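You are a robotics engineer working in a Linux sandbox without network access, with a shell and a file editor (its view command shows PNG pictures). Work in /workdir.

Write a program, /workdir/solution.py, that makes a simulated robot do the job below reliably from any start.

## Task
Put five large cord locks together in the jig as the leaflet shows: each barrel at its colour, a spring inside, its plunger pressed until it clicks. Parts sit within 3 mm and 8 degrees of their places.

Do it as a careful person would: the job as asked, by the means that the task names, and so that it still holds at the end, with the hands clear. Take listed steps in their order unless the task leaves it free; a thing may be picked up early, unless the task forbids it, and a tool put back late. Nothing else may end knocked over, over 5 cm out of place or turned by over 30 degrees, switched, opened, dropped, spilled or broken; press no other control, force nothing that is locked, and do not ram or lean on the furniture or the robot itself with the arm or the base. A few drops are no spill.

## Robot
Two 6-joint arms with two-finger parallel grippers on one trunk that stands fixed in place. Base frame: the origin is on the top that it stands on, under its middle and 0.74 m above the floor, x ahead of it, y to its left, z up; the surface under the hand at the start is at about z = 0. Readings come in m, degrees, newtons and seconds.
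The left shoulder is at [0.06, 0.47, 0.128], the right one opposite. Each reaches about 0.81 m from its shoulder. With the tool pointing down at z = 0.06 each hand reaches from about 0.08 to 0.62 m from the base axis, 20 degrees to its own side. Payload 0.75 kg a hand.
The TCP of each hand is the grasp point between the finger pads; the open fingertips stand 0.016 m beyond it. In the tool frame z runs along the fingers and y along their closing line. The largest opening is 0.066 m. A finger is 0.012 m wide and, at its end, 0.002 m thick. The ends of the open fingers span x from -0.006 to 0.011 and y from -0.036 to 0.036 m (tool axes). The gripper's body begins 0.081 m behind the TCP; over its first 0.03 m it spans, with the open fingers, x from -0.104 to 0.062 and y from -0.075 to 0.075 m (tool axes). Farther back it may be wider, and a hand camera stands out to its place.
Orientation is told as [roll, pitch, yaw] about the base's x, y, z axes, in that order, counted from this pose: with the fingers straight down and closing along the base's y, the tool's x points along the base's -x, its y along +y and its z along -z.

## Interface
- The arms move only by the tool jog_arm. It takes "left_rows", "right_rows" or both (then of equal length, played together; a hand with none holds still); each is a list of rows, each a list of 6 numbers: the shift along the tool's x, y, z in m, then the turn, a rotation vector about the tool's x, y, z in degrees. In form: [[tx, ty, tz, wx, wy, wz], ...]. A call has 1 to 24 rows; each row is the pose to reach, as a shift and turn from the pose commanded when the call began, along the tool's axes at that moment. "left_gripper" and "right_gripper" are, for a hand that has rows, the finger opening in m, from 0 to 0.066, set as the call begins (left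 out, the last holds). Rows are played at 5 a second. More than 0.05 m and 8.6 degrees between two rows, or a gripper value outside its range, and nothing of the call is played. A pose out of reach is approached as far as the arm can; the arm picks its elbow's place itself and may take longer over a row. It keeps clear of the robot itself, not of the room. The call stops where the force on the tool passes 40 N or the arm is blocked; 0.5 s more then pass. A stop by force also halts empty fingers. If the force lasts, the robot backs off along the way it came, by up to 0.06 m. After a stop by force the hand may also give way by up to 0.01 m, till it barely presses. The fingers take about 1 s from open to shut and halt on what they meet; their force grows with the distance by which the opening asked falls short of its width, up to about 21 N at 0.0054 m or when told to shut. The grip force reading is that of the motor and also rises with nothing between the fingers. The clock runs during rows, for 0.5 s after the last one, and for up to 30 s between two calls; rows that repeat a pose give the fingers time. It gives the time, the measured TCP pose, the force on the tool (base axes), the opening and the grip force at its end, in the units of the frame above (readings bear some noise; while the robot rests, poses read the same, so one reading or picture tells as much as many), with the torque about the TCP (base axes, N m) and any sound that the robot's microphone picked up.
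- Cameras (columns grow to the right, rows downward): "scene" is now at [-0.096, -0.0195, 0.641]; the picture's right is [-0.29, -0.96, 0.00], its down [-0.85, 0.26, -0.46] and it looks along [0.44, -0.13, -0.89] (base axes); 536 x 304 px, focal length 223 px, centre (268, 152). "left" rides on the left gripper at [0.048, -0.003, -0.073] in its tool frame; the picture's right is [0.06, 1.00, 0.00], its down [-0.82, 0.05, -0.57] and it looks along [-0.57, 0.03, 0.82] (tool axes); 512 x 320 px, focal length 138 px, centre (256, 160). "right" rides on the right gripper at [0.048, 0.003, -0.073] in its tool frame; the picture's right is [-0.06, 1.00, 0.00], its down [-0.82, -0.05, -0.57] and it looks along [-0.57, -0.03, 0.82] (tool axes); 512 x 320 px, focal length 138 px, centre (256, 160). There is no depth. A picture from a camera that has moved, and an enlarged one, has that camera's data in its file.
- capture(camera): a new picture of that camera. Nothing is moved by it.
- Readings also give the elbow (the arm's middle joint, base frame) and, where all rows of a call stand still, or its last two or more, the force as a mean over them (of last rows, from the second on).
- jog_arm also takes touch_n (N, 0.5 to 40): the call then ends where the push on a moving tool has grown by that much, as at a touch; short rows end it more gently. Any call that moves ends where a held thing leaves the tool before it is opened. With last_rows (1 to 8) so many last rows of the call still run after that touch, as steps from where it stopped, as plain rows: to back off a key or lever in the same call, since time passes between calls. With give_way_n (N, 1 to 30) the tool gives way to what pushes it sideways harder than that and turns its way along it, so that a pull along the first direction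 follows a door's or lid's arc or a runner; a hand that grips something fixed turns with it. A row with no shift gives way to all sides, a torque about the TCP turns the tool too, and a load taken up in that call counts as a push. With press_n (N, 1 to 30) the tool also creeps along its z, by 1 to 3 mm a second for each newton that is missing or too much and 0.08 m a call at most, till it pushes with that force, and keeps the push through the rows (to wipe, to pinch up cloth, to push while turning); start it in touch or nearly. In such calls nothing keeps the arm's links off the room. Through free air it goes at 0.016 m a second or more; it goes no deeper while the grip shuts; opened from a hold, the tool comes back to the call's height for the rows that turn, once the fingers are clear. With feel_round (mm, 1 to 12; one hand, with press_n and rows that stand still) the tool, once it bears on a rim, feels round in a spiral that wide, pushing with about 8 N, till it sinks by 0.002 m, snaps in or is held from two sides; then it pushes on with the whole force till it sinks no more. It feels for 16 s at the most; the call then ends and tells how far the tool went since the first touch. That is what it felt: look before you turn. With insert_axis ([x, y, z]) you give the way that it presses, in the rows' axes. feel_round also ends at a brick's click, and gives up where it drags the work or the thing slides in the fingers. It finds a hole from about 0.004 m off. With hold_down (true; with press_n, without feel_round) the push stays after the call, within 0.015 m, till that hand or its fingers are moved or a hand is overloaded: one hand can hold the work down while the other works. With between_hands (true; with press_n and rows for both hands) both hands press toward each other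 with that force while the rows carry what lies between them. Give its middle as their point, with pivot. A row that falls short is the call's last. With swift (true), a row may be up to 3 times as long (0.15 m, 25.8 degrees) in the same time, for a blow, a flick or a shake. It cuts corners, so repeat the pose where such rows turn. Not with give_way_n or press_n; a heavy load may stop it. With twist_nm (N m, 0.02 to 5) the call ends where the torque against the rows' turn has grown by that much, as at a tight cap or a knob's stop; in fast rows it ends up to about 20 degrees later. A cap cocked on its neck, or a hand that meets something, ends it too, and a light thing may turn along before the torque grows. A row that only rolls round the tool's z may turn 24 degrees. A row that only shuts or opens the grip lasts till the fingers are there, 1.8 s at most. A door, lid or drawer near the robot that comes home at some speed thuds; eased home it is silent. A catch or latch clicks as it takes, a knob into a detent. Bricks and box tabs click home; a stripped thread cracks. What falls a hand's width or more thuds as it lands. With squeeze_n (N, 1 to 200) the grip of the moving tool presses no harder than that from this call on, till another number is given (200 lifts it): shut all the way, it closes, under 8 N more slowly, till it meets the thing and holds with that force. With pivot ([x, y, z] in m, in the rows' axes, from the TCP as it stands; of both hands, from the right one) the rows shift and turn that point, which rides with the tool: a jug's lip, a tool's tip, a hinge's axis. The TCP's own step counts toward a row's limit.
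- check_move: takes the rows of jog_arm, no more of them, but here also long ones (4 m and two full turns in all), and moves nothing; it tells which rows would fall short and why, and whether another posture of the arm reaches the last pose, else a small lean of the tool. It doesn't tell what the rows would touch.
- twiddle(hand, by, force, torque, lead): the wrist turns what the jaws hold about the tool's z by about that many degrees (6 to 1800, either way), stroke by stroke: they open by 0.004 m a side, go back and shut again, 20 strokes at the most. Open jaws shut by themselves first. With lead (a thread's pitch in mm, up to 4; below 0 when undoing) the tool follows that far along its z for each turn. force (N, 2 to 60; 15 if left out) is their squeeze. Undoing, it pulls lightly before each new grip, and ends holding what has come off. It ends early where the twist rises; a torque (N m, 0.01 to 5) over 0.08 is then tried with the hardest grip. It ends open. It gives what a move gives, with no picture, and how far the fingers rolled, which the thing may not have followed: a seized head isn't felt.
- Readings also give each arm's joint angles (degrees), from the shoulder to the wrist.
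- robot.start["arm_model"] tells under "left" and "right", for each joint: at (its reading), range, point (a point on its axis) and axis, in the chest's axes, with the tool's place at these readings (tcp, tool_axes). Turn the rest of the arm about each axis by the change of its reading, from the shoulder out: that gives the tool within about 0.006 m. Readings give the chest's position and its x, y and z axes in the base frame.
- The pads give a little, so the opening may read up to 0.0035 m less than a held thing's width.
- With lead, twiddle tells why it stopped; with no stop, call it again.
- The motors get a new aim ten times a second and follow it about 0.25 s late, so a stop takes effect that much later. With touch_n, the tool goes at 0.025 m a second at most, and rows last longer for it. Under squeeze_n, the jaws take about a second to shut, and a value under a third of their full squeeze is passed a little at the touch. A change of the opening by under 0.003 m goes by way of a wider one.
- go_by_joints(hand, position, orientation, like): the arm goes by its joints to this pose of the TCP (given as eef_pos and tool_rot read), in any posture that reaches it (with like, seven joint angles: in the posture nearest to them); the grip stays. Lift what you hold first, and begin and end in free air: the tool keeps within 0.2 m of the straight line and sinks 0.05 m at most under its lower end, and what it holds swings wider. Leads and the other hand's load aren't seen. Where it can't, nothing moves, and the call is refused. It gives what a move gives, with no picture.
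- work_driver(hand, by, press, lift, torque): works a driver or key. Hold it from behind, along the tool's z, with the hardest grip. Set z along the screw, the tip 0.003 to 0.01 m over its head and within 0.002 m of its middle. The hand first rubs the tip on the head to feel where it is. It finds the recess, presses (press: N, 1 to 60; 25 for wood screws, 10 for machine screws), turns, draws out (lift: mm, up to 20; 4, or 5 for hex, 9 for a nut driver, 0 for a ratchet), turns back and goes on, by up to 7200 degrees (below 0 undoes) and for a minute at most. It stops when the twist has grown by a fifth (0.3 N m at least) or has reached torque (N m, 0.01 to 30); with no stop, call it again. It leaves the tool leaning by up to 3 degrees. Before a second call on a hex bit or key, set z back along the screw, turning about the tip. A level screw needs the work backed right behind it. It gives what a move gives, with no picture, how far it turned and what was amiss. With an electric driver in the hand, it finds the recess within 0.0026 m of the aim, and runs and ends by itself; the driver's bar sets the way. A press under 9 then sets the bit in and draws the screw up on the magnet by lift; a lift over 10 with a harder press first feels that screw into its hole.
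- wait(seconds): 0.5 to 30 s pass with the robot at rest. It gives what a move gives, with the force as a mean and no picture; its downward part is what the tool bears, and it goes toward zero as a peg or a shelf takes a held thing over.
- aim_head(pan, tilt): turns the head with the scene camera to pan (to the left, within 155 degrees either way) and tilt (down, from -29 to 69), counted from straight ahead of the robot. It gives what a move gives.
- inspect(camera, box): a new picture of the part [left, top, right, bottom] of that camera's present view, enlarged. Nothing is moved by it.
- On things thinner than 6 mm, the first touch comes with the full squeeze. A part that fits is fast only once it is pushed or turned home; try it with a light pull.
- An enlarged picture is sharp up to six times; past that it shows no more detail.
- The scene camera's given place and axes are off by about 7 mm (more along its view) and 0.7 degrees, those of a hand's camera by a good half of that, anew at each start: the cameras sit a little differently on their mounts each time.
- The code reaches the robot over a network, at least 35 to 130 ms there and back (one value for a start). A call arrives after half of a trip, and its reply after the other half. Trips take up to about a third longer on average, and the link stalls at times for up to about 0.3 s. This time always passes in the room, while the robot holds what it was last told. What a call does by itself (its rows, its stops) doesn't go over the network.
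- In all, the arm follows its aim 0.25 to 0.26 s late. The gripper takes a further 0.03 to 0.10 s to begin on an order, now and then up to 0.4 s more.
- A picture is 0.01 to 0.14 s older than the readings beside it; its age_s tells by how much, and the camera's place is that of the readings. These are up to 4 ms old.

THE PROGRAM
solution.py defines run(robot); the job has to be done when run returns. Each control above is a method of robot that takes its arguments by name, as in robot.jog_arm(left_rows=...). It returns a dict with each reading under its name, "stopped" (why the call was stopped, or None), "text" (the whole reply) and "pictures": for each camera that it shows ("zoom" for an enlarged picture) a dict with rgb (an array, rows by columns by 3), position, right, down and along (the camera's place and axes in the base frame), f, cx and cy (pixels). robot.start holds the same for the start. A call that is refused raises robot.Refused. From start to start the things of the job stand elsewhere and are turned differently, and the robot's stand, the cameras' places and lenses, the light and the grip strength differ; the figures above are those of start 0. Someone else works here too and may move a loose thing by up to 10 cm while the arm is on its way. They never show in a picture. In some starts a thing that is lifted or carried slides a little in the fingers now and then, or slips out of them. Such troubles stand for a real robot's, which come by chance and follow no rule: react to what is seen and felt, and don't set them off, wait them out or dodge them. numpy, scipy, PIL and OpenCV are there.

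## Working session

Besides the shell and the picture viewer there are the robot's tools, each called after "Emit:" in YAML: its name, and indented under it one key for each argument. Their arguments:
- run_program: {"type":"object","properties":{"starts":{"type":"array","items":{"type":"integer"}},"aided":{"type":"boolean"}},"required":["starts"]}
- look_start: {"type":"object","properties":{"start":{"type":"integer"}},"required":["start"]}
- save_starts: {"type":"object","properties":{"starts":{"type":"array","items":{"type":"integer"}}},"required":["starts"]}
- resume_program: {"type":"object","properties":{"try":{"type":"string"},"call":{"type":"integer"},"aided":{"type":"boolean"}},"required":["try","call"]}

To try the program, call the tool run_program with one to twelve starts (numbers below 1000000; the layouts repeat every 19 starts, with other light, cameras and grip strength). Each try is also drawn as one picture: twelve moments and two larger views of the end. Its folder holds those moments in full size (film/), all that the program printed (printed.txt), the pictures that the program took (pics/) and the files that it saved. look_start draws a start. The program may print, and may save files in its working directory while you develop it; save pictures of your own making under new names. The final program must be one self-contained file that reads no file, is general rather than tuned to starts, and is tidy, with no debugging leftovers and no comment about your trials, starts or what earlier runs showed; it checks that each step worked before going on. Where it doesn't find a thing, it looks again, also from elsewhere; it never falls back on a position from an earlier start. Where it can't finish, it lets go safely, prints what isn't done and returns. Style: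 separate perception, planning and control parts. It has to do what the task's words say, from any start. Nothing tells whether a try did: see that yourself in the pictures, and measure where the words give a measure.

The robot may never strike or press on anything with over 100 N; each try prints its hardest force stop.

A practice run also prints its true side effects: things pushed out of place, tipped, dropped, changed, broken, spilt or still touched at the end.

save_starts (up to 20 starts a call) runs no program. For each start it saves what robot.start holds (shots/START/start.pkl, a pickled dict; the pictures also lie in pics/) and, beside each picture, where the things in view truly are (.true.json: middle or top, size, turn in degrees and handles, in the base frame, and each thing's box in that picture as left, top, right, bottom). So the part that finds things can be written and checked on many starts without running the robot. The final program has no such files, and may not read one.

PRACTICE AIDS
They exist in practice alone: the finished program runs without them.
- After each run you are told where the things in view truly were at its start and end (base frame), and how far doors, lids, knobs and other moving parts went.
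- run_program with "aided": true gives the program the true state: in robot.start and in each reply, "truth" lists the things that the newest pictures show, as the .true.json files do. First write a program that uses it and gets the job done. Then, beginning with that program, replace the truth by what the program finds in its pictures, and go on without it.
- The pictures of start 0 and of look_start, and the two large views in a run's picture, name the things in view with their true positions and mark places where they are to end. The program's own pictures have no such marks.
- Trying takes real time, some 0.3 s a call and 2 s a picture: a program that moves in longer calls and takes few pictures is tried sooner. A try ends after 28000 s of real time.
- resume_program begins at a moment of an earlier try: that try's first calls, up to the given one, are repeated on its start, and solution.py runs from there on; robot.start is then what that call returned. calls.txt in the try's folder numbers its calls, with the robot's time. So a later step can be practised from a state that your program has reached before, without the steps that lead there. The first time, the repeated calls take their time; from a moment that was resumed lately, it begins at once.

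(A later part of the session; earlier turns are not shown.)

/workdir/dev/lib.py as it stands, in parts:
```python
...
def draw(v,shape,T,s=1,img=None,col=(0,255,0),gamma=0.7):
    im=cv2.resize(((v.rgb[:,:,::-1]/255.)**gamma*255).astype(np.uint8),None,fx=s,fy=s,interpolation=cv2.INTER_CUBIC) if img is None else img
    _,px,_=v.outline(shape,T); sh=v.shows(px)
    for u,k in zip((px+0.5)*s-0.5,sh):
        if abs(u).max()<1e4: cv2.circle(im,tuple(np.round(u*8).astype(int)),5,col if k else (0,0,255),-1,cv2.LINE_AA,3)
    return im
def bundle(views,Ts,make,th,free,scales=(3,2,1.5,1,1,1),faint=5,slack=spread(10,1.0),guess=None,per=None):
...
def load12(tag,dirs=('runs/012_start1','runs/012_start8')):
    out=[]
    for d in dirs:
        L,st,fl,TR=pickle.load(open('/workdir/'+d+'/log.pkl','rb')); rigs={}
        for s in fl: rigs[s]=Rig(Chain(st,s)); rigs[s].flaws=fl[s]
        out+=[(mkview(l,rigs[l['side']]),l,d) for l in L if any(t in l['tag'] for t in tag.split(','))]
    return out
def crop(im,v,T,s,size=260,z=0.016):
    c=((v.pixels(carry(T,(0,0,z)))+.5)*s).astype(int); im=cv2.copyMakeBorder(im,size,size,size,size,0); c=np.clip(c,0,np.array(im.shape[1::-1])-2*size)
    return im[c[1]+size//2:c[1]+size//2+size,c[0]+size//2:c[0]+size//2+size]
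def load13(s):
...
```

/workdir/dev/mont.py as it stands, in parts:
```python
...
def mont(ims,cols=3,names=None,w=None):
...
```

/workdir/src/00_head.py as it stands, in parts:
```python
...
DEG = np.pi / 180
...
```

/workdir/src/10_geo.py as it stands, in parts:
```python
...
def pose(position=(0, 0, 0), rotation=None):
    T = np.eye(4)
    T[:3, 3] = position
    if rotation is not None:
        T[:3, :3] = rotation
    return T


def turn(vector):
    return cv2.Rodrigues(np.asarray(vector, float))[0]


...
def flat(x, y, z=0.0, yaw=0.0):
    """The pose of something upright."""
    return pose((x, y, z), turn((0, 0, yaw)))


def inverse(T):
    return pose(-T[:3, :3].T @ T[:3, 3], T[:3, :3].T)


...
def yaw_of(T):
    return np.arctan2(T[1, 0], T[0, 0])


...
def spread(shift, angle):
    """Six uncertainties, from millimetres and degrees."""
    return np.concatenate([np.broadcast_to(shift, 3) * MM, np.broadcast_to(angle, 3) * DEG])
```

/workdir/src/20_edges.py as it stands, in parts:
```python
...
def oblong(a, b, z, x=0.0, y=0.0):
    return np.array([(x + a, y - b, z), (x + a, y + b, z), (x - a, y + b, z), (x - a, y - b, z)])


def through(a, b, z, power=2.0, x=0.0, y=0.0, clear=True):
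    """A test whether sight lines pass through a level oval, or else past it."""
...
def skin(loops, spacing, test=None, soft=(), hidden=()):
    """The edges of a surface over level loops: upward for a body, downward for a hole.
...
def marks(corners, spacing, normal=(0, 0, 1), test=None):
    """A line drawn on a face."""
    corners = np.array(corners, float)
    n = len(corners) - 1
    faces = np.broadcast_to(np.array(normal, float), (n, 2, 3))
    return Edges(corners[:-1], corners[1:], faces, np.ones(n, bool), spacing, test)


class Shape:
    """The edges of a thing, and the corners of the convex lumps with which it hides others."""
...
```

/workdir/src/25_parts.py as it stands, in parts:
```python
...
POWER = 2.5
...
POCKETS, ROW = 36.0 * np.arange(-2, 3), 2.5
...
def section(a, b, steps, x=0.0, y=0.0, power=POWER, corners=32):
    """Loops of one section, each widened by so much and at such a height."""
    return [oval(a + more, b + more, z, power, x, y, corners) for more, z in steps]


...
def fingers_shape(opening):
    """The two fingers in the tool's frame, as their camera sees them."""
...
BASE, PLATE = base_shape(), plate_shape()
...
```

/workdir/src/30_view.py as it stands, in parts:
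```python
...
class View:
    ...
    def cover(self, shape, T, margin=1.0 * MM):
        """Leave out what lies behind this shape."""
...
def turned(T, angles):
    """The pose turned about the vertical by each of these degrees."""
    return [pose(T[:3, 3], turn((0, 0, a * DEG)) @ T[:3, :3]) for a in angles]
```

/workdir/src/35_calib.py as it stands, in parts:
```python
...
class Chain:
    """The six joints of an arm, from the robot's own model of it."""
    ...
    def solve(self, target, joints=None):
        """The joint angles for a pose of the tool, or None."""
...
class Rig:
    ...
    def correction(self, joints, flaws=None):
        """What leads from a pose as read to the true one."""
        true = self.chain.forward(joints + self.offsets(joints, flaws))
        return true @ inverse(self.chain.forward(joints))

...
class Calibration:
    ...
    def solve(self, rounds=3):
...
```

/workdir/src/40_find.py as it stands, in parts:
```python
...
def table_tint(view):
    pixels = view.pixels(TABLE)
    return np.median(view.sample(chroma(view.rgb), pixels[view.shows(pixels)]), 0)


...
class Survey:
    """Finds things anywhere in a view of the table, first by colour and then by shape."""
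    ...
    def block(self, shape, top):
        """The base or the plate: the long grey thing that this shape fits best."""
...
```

View /workdir/dev/m.png

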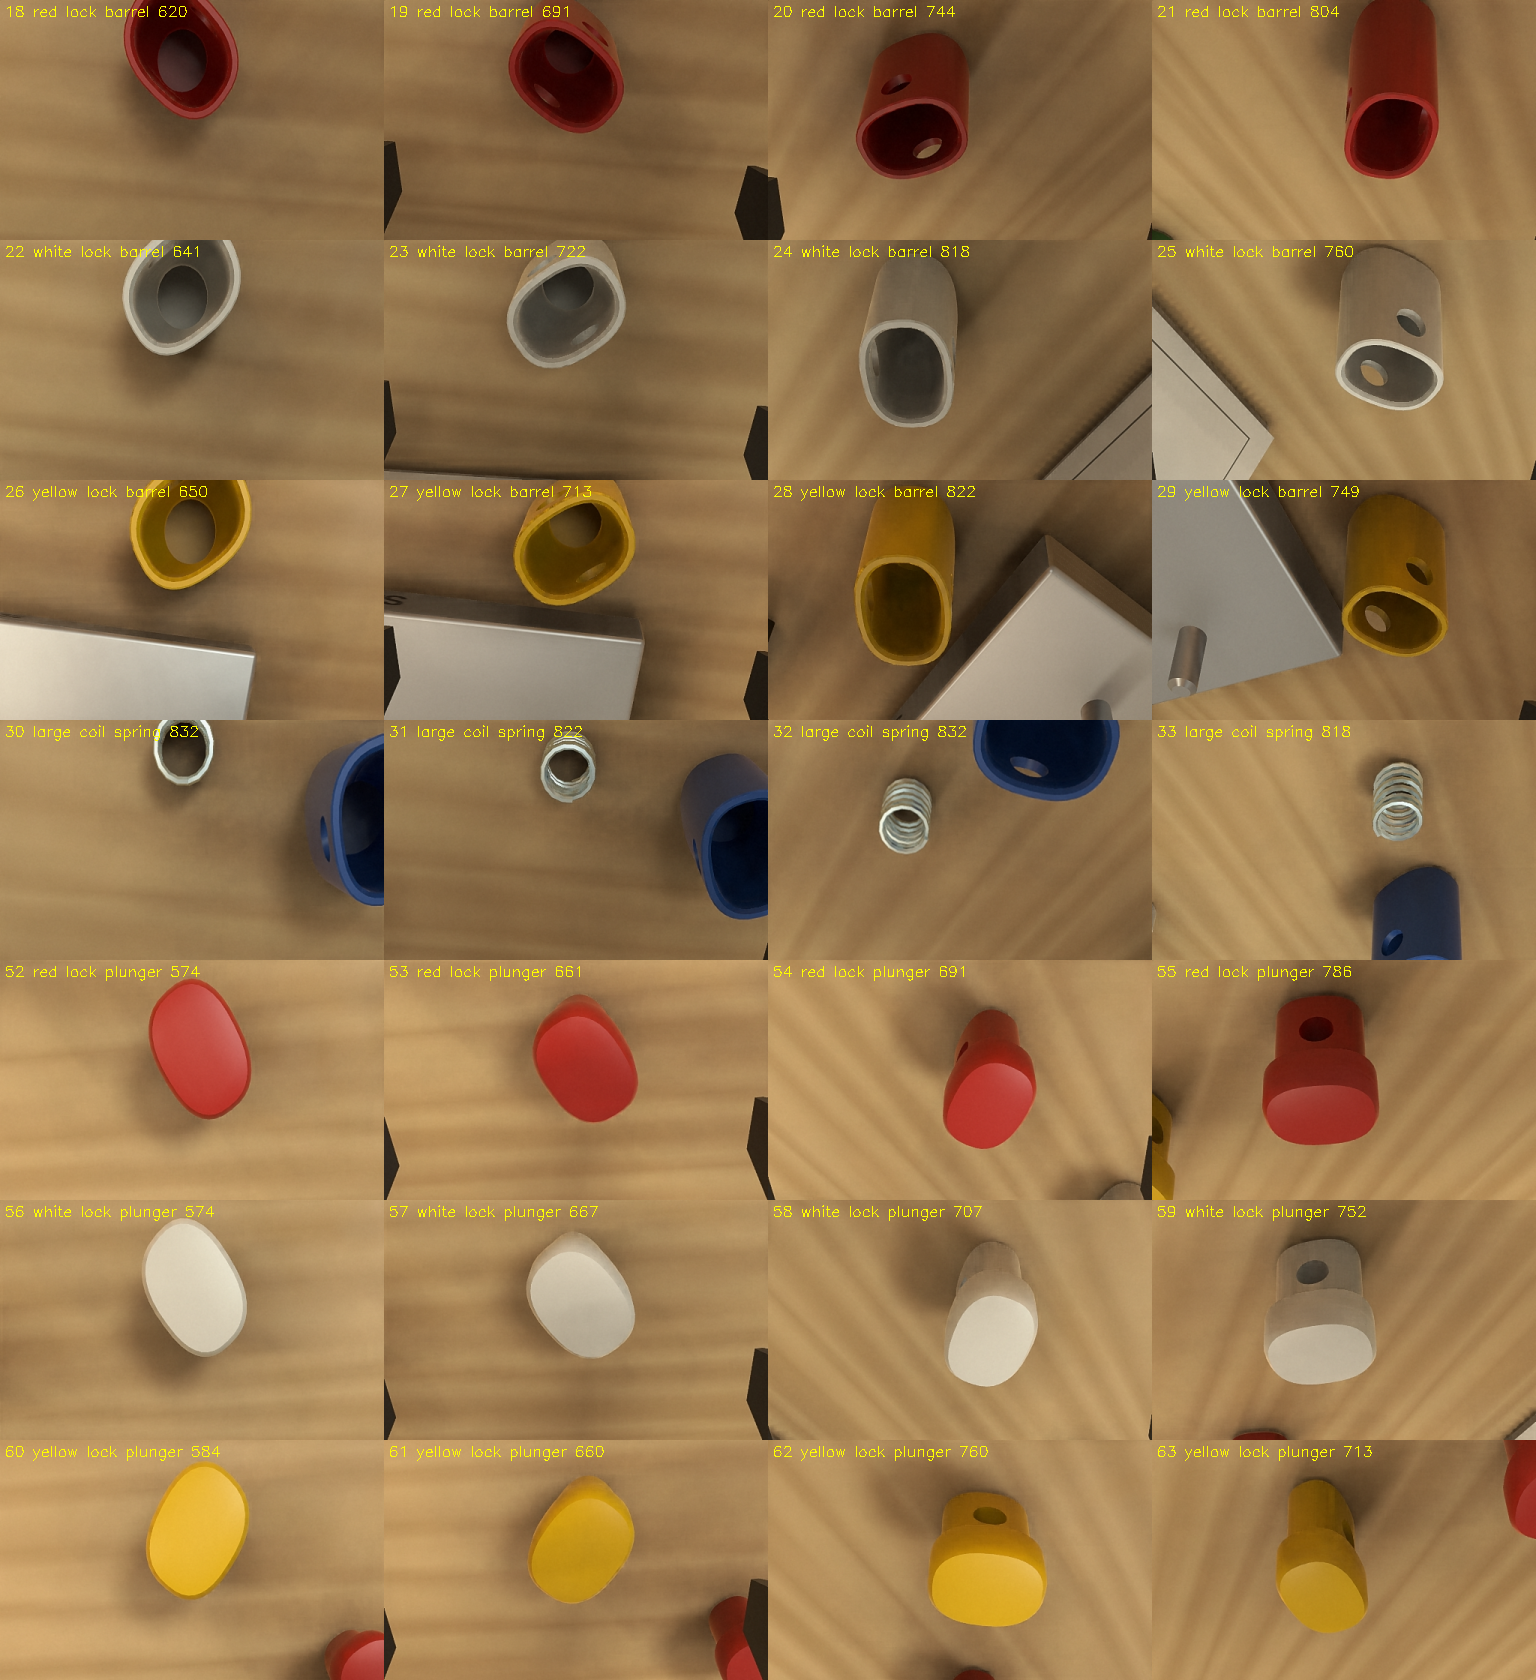

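View /workdir/dev/a.png

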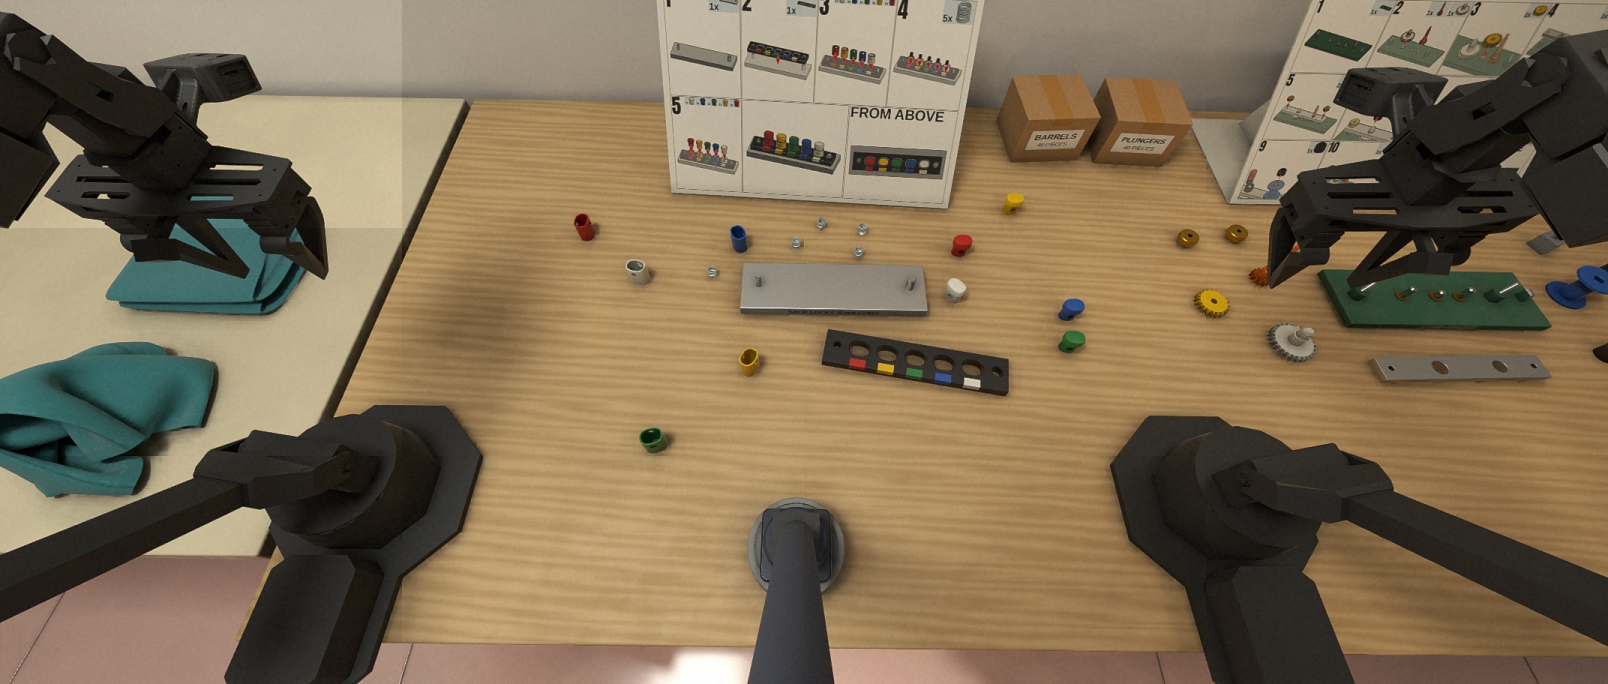

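```bash
cd /workdir; cat > dev/t1.py <<'E'
exec(open('/workdir/dev/lib.py').read())
DOWN=pose(rotation=np.diag([-1.0, 1.0, -1.0]))
st=pickle.load(open('shots/0/start.pkl','rb')); c=Chain(st,'left'); print(c.limits/DEG, c.points, c.axes, c.shoulder)
for lean in (0,15,30):
  for z in (0.02,0.06,0.1,0.14,0.18):
    o=''
    for r in (0.2,0.3,0.4,0.5,0.54,0.56,0.58,0.6,0.62,0.65,0.68):
        T=pose((0.06+r,0.47,z),turn((0,-lean*DEG,0)))@DOWN; q=c.solve(T); o+=' %4s/%4s'%(('-','-') if q is None else (round(q[2]/DEG),round(q[4]/DEG)))
    print(lean,z,o)
t=time.time()
for i in range(20): c.solve(flat(0.3,0.1,0.05,i*0.1)@DOWN)
print((time.time()-t)/20)
v,TR=load13(37); S=Survey(v,table_tint(v))
cv2.imwrite('dev/a.png',cv2.resize(np.array([(0,0,0),(0,0,255),(0,255,255),(0,255,0),(255,0,0),(255,255,255)],np.uint8)[S.names+1],None,fx=.6,fy=.6,interpolation=cv2.INTER_AREA))
print(S.block(BASE,18),S.block(PLATE,14))
print([t for t in TR if t['name'] in('jig base','nest plate')])
E
python3 dev/t1.py; cat runs/012_start1/calls.txt | head -20; cat runs/012_start1/printed.txt | head -30
```

```text
[[-175.  175.]
 [-104.   70.]
 [   2.  178.]
 [-175.  175.]
 [-105.  126.]
 [-175.  175.]] [[ 0.06  0.47  0.08]
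 [ 0.06  0.47  0.13]
 [ 0.17  0.25  0.31]
 [ 0.25  0.08  0.38]
 [ 0.29 -0.    0.41]
 [ 0.29 -0.    0.31]] [[ 0.    0.   -1.  ]
 [ 0.9   0.44  0.  ]
 [ 0.9   0.44  0.  ]
 [-0.41  0.85 -0.33]
 [ 0.9   0.44 -0.  ]
 [ 0.01 -0.01  1.  ]] [0.06 0.47 0.13]
0 0.02   149/  45  129/  47  106/  55   77/  67   62/  74   52/  79   40/  85    -/   -    -/   -    -/   -    -/   -
0 0.06   145/  55  126/  56  103/  62   74/  73   58/  80   48/  85   33/  92    -/   -    -/   -    -/   -    -/   -
0 0.1   140/  65  122/  64   99/  69   70/  79   53/  87   41/  92   18/ 103    -/   -    -/   -    -/   -    -/   -
0 0.14   134/  74  117/  72   95/  76   64/  86   45/  95   29/ 102    -/   -    -/   -    -/   -    -/   -    -/   -
0 0.18   127/  83  111/  80   89/  83   56/  94   32/ 105    -/   -    -/   -    -/   -    -/   -    -/   -    -/   -
15 0.02   158/  29  140/  29  119/  34   93/  44   81/  49   75/  53   67/  56   59/  60   48/  65   19/  79    -/   -
15 0.06   154/  42  137/  38  116/  42   91/  50   79/  55   72/  58   64/  62   55/  66   44/  71    -/   -    -/   -
15 0.1   148/  53  132/  47  112/  49   87/  57   75/  62   67/  65   59/  68   49/  73   36/  79    -/   -    -/   -
15 0.14   142/  63  127/  56  108/  57   82/  64   69/  68   62/  72   53/  75   41/  80   20/  91    -/   -    -/   -
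15 0.18   135/  71  121/  64  102/  64   76/  71   62/  76   54/  79   43/  84   26/  91    -/   -    -/   -    -/   -
30 0.02   168/  12  151/   7  130/  12  107/  21   97/  25   91/  28   85/  30   79/  33   71/  37   59/  43   42/  51
30 0.06   163/  28  147/  18  128/  20  105/  27   95/  31   89/  34   83/  36   76/  39   69/  42   56/  48   38/  57
30 0.1   157/  41  143/  29  124/  28  102/  34   91/  38   86/  40   79/  42   73/  45   65/  48   51/  55   30/  65
30 0.14   151/  51  138/  38  120/  37   98/  41   87/  44   81/  47   75/  49   68/  52   60/  55   45/  62    -/   -
30 0.18   143/  59  132/  47  115/  45   93/  48   82/  51   76/  54   69/  56   61/  59   53/  63   34/  71    -/   -
0.0031740665435791016
Fit(pose=array([[-0.01,  1.  , -0.  ,  0.36],
       [-1.  , -0.01, -0.01, -0.04],
       [-0.01,  0.  ,  1.  , -0.  ],
       [ 0.  ,  0.  ,  0.  ,  1.  ]]), quality=np.float64(0.7482229398540006), covariance=array([[ 0.,  0., -0.,  0., -0., -0.],
       [ 0.,  0., -0.,  0., -0., -0.],
       [-0., -0.,  0., -0.,  0.,  0.],
       [ 0.,  0., -0.,  0., -0., -0.],
       [-0., -0.,  0., -0.,  0.,  0.],
       [-0., -0.,  0., -0.,  0.,  0.]])) None
[{'name': 'jig base', 'centre': [0.34, -0.045, 0.019], 'size': [0.25, 0.075, 0.038], 'yaw': -90.0, 'tilt': 0, 'foot_top_z': [0.0, 0.038]}, {'name': 'nest plate', 'centre': [0.232, -0.148, 0.007], 'size': [0.234, 0.047, 0.014], 'yaw': -100.0, 'tilt': 0, 'foot_top_z': [0.0, 0.014]}]
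1 2.0 s jog_arm
2 4.3 s jog_arm
3 5.4 s aim_head
4 7.0 s wait
5 7.0 s capture
6 10.8 s jog_arm
7 10.9 s inspect
8 15.0 s jog_arm
9 15.1 s inspect
10 18.5 s jog_arm
11 18.6 s inspect
12 22.0 s jog_arm
13 22.2 s inspect
14 28.1 s jog_arm
15 28.9 s jog_arm
16 29.0 s inspect
17 32.9 s jog_arm
18 33.0 s inspect
19 37.3 s jog_arm
20 37.3 s inspect
left 0 0.8 [18.2 -3.9  0.3  2.9 -2.5  0.7] lag [1.3 1.6 1.4]
left 1 0.62 [-1.9  1.3 -1.4  1.9 -1.   0. ] lag [ 0.5 -0.1  4.8]
left 2 0.78 [-1.9 -0.5 -0.1 -0.7  0.6 -0.1] lag [0.4 0.6 2.1]
left 3 0.58 [ 0.2 -1.4 -0.8 -1.2 -0.2  0.1] lag [1.5 0.4 3.5]
left 4 0.77 [-0.2 -0.7  0.1 -1.2 -0.5 -0.3] lag [ 0.4 -1.5  2.1]
left 5 0.72 [ 0.1 -0.1  0.3 -0.2  0.1 -0.1] lag [  1.3  -1.  -12. ]
left 6 0.71 [ 0.  -0.3 -0.4 -1.   0.2 -0.1] lag [ 1.6 -1.3  4.8]
[ 0.8  3.8 -0.7  0.2 -0.4 -0.2 -0.   0.5 -0.4  1.6  3.6 -1.3 -0.   0.5  1.2  1. ]
right 0 0.78 [-8.4  4.5  9.8  0.2  1.6 -1.9] lag [-0.1  0.5  5.5]
right 1 0.73 [ 5.   2.8 -2.4 -0.9 -0.1  0.2] lag [0.3 0.  4.8]
right 2 0.84 [-2.   0.9  2.2 -0.3  0.1 -0.4] lag [-0.4  1.4  4.5]
right 3 0.67 [-0.7 -0.1  0.   1.2  0.1  0.2] lag [0.6 0.5 4.3]
right 4 0.83 [ 0.2  0.4 -0.6 -0.7  0.1 -0.1] lag [0.6 0.8 3.7]
right 5 0.74 [-0.4 -0.4  0.9 -0.2 -0.1  0.1] lag [-0.6  2.2  5.5]
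right 6 0.67 [-0.2 -1.8 -2.8 -4.1 -1.3  0.5] lag [2.2 0.6 5.9]
[ 2.5  1.2  7.3 -0.1  0.4  0.1  0.8  0.2  0.2 -1.3  1.1 -1.4  0.1  1.2  1.1 -2.3]
```

View /workdir/dev/a.png

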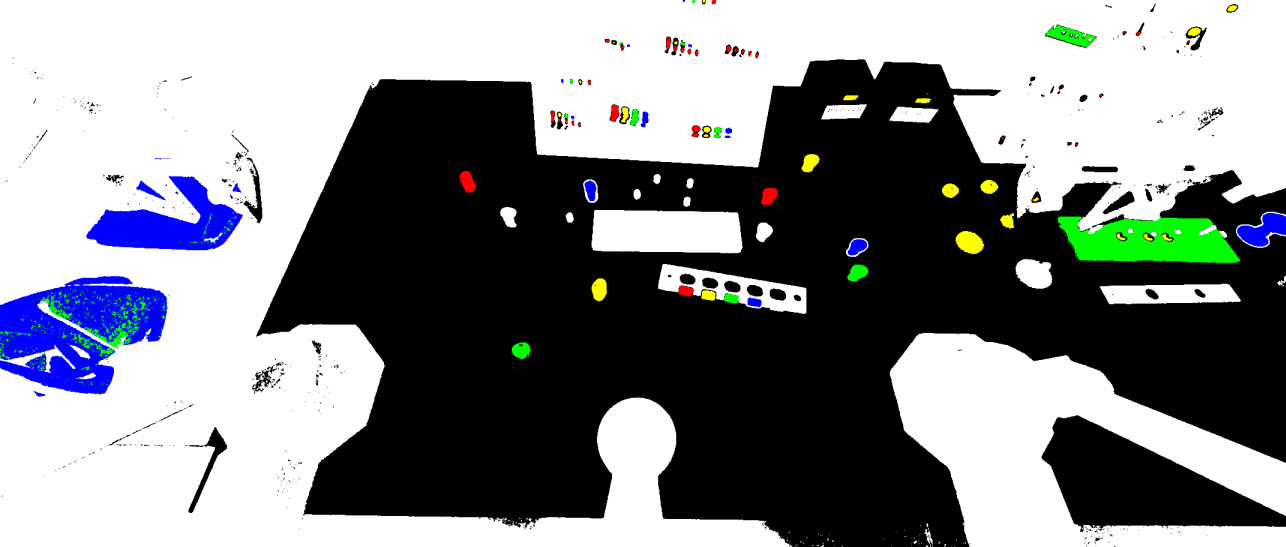

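```bash
cd /workdir; cat > dev/t1.py <<'E'
exec(open('/workdir/dev/lib.py').read())
v,TR=load13(37); S=Survey(v,table_tint(v))
s0=search
def search(view,shape,starts,*a,**k):
    f=s0(view,shape,starts,*a,**k); print(starts[3][:2,3],yaw_of(starts[3])/DEG,f.quality,f.pose[:3,3]*1000,yaw_of(f.pose)/DEG); return f
S.block(PLATE,14)
ims=[]
for v,l,d in load12('plate')[::5][:6]:
    v.cover(fingers_shape(l['width']),v.rig.correction(l['joints'])@l['read']@inverse(l['mount']))
    f=s0(v,PLATE,turned(l['T'],range(-6,7,2)),(.025,.025,.012),spread(20,5),4,10); print(f.quality)
    im=draw(v,PLATE,f.pose,1.5); cv=cv2.resize(v.covered,None,fx=1.5,fy=1.5); c,_=cv2.findContours(cv,1,1); cv2.drawContours(im,c,-1,(255,0,0),1); ims.append(im)
cv2.imwrite('dev/m.png',mont(ims,2))
E
python3 dev/t1.py
```

```text
[-0.1   0.28] 88.0 0.20058289795155312 [-96.51 297.34   4.39] 89.81746724517208
[-0.1   0.28] -92.00000000000001 0.21615668719365325 [-96.42 267.31   0.29] -90.46178584767117
[0.3 0.6] 0.0 0.28678411443588486 [289.64 588.02  -4.24] 0.36171157846002977
[0.3 0.6] 180.0 0.18405290526451148 [296.73 589.71   8.61] 179.83934258698508
[0.34 0.6 ] 0.0 0.2852146445026331 [340.11 583.81   0.33] 0.2644614803514813
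[0.34 0.6 ] 180.0 0.19403368103174556 [334.99 592.62   5.56] -179.83547258094455
[0.37 0.6 ] 0.0 0.2807417858517767 [381.75 590.67  -7.03] 0.6247809467484069
[0.37 0.6 ] 180.0 0.18458025693285543 [371.13 594.26   4.  ] -179.6455178770221
0.8032547115375633
0.7443804460073841
0.773535930046719
0.6031744831260444
0.6124442894047976
0.6428416137584265
```

View /workdir/dev/m.png

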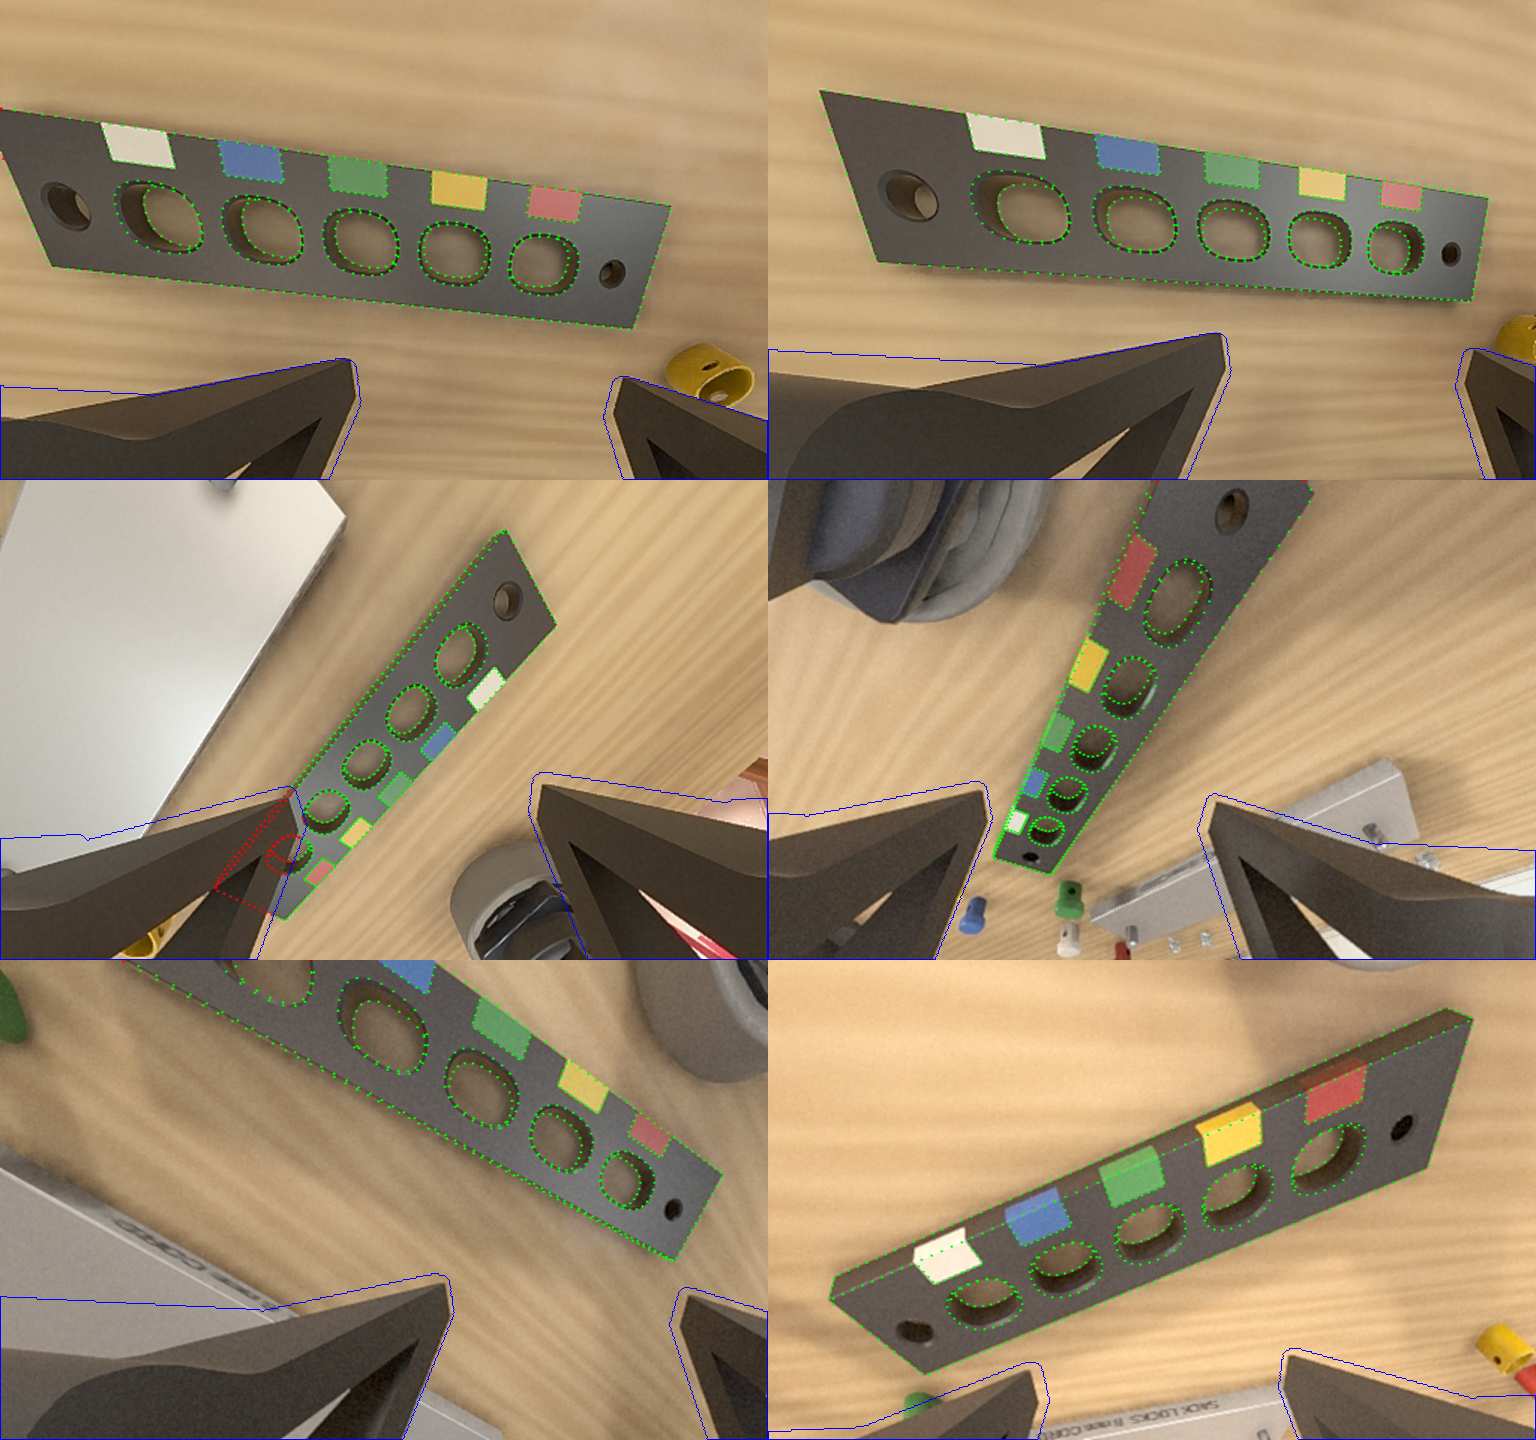

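```bash
cd /workdir; cat > dev/t1.py <<'E'
exec(open('/workdir/dev/lib.py').read())
vs=[];Ts=[]
for v,l,d in load12('plate'):
    v.cover(fingers_shape(l['width']),v.rig.correction(l['joints'])@l['read']@inverse(l['mount']))
    f=search(v,PLATE,turned(l['T'],range(-6,7,2)),(.025,.025,.012),spread(20,5),4,10)
    if f.quality>0.55: vs.append(v); Ts.append(f.pose)
def make(t):
    top = t['top']
    block = [oblong(117.1, t['w'], z) for z in (0, top)]
    groups = [skin(block, 4)]
    for x in np.arange(-2,3)*t['pitch']+t['x0']:
        tab = [(x - 10, -23, top), (x - 10, t['ty'], top), (x + 10, t['ty'], top), (x + 10, -23, top)]
        pocket = section(t['a'], t['b'], ((t['c'], top), (0, top - t['c']), (0, 0)), x, t['row'], corners=24)
        mouth = through(13.35, 10.35, top - 1, POWER, x, ROW)
        groups += [marks(tab, 2.5), skin(pocket, 20, mouth, soft=(1, 2))]
    for k in 'AB':
        x,r,y=t['x'+k],t['r'+k],t['y'+k]
        groups.append(skin(section(r,r,((t['h'],top),(0,top-t['h']),(0,0)),x,y,2,16),20,through(r+.1,r+.1,top-1,2,x,y),soft=(1,2)))
    return Shape(groups, [block])
th=dict(top=14,w=23.5,pitch=36,x0=0,ty=-13.6,a=13.25,b=10.25,c=1,row=2.5,xA=-101.2,xB=103.2,rA=4.2,rB=6.2,yA=2.5,yB=2.5,h=1)
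Ts,th=bundle(vs,Ts,make,th,list(th),(3,2,1.2,0.8,0.8))
S=make(th); ims=[]
for v,T in list(zip(vs,Ts))[::3]:
    im=draw(v,S,T,4)
    for x in (-0.1012,0.1032): ims.append(crop(im,v,T@pose((x,0.0025,0)),4,250,0.014))
cv2.imwrite('dev/m.png',mont(ims[:18],6))
E
python3 dev/t1.py | tail -3
```

```text
0.8 0.344 {'top': 14.1, 'w': 23.37, 'pitch': 36.12, 'x0': 0.02, 'ty': -13.57, 'a': 13.59, 'b': 10.53, 'c': 0.74, 'row': 2.52, 'xA': -100.54, 'xB': 103.53, 'rA': 4.9, 'rB': 6.72, 'yA': 2.68, 'yB': 1.9, 'h': -0.26}
0.8 0.321 {'top': 13.65, 'w': 23.38, 'pitch': 36.12, 'x0': 0.03, 'ty': -13.58, 'a': 13.32, 'b': 10.3, 'c': 1.06, 'row': 2.64, 'xA': -100.46, 'xB': 103.54, 'rA': 4.83, 'rB': 6.65, 'yA': 2.91, 'yB': 1.82, 'h': -0.32}
sd [0.06 0.01 0.01 0.04 0.02 0.02 0.02 0.02 0.01 0.06 0.07 0.04 0.05 0.05 0.05 0.09]
```

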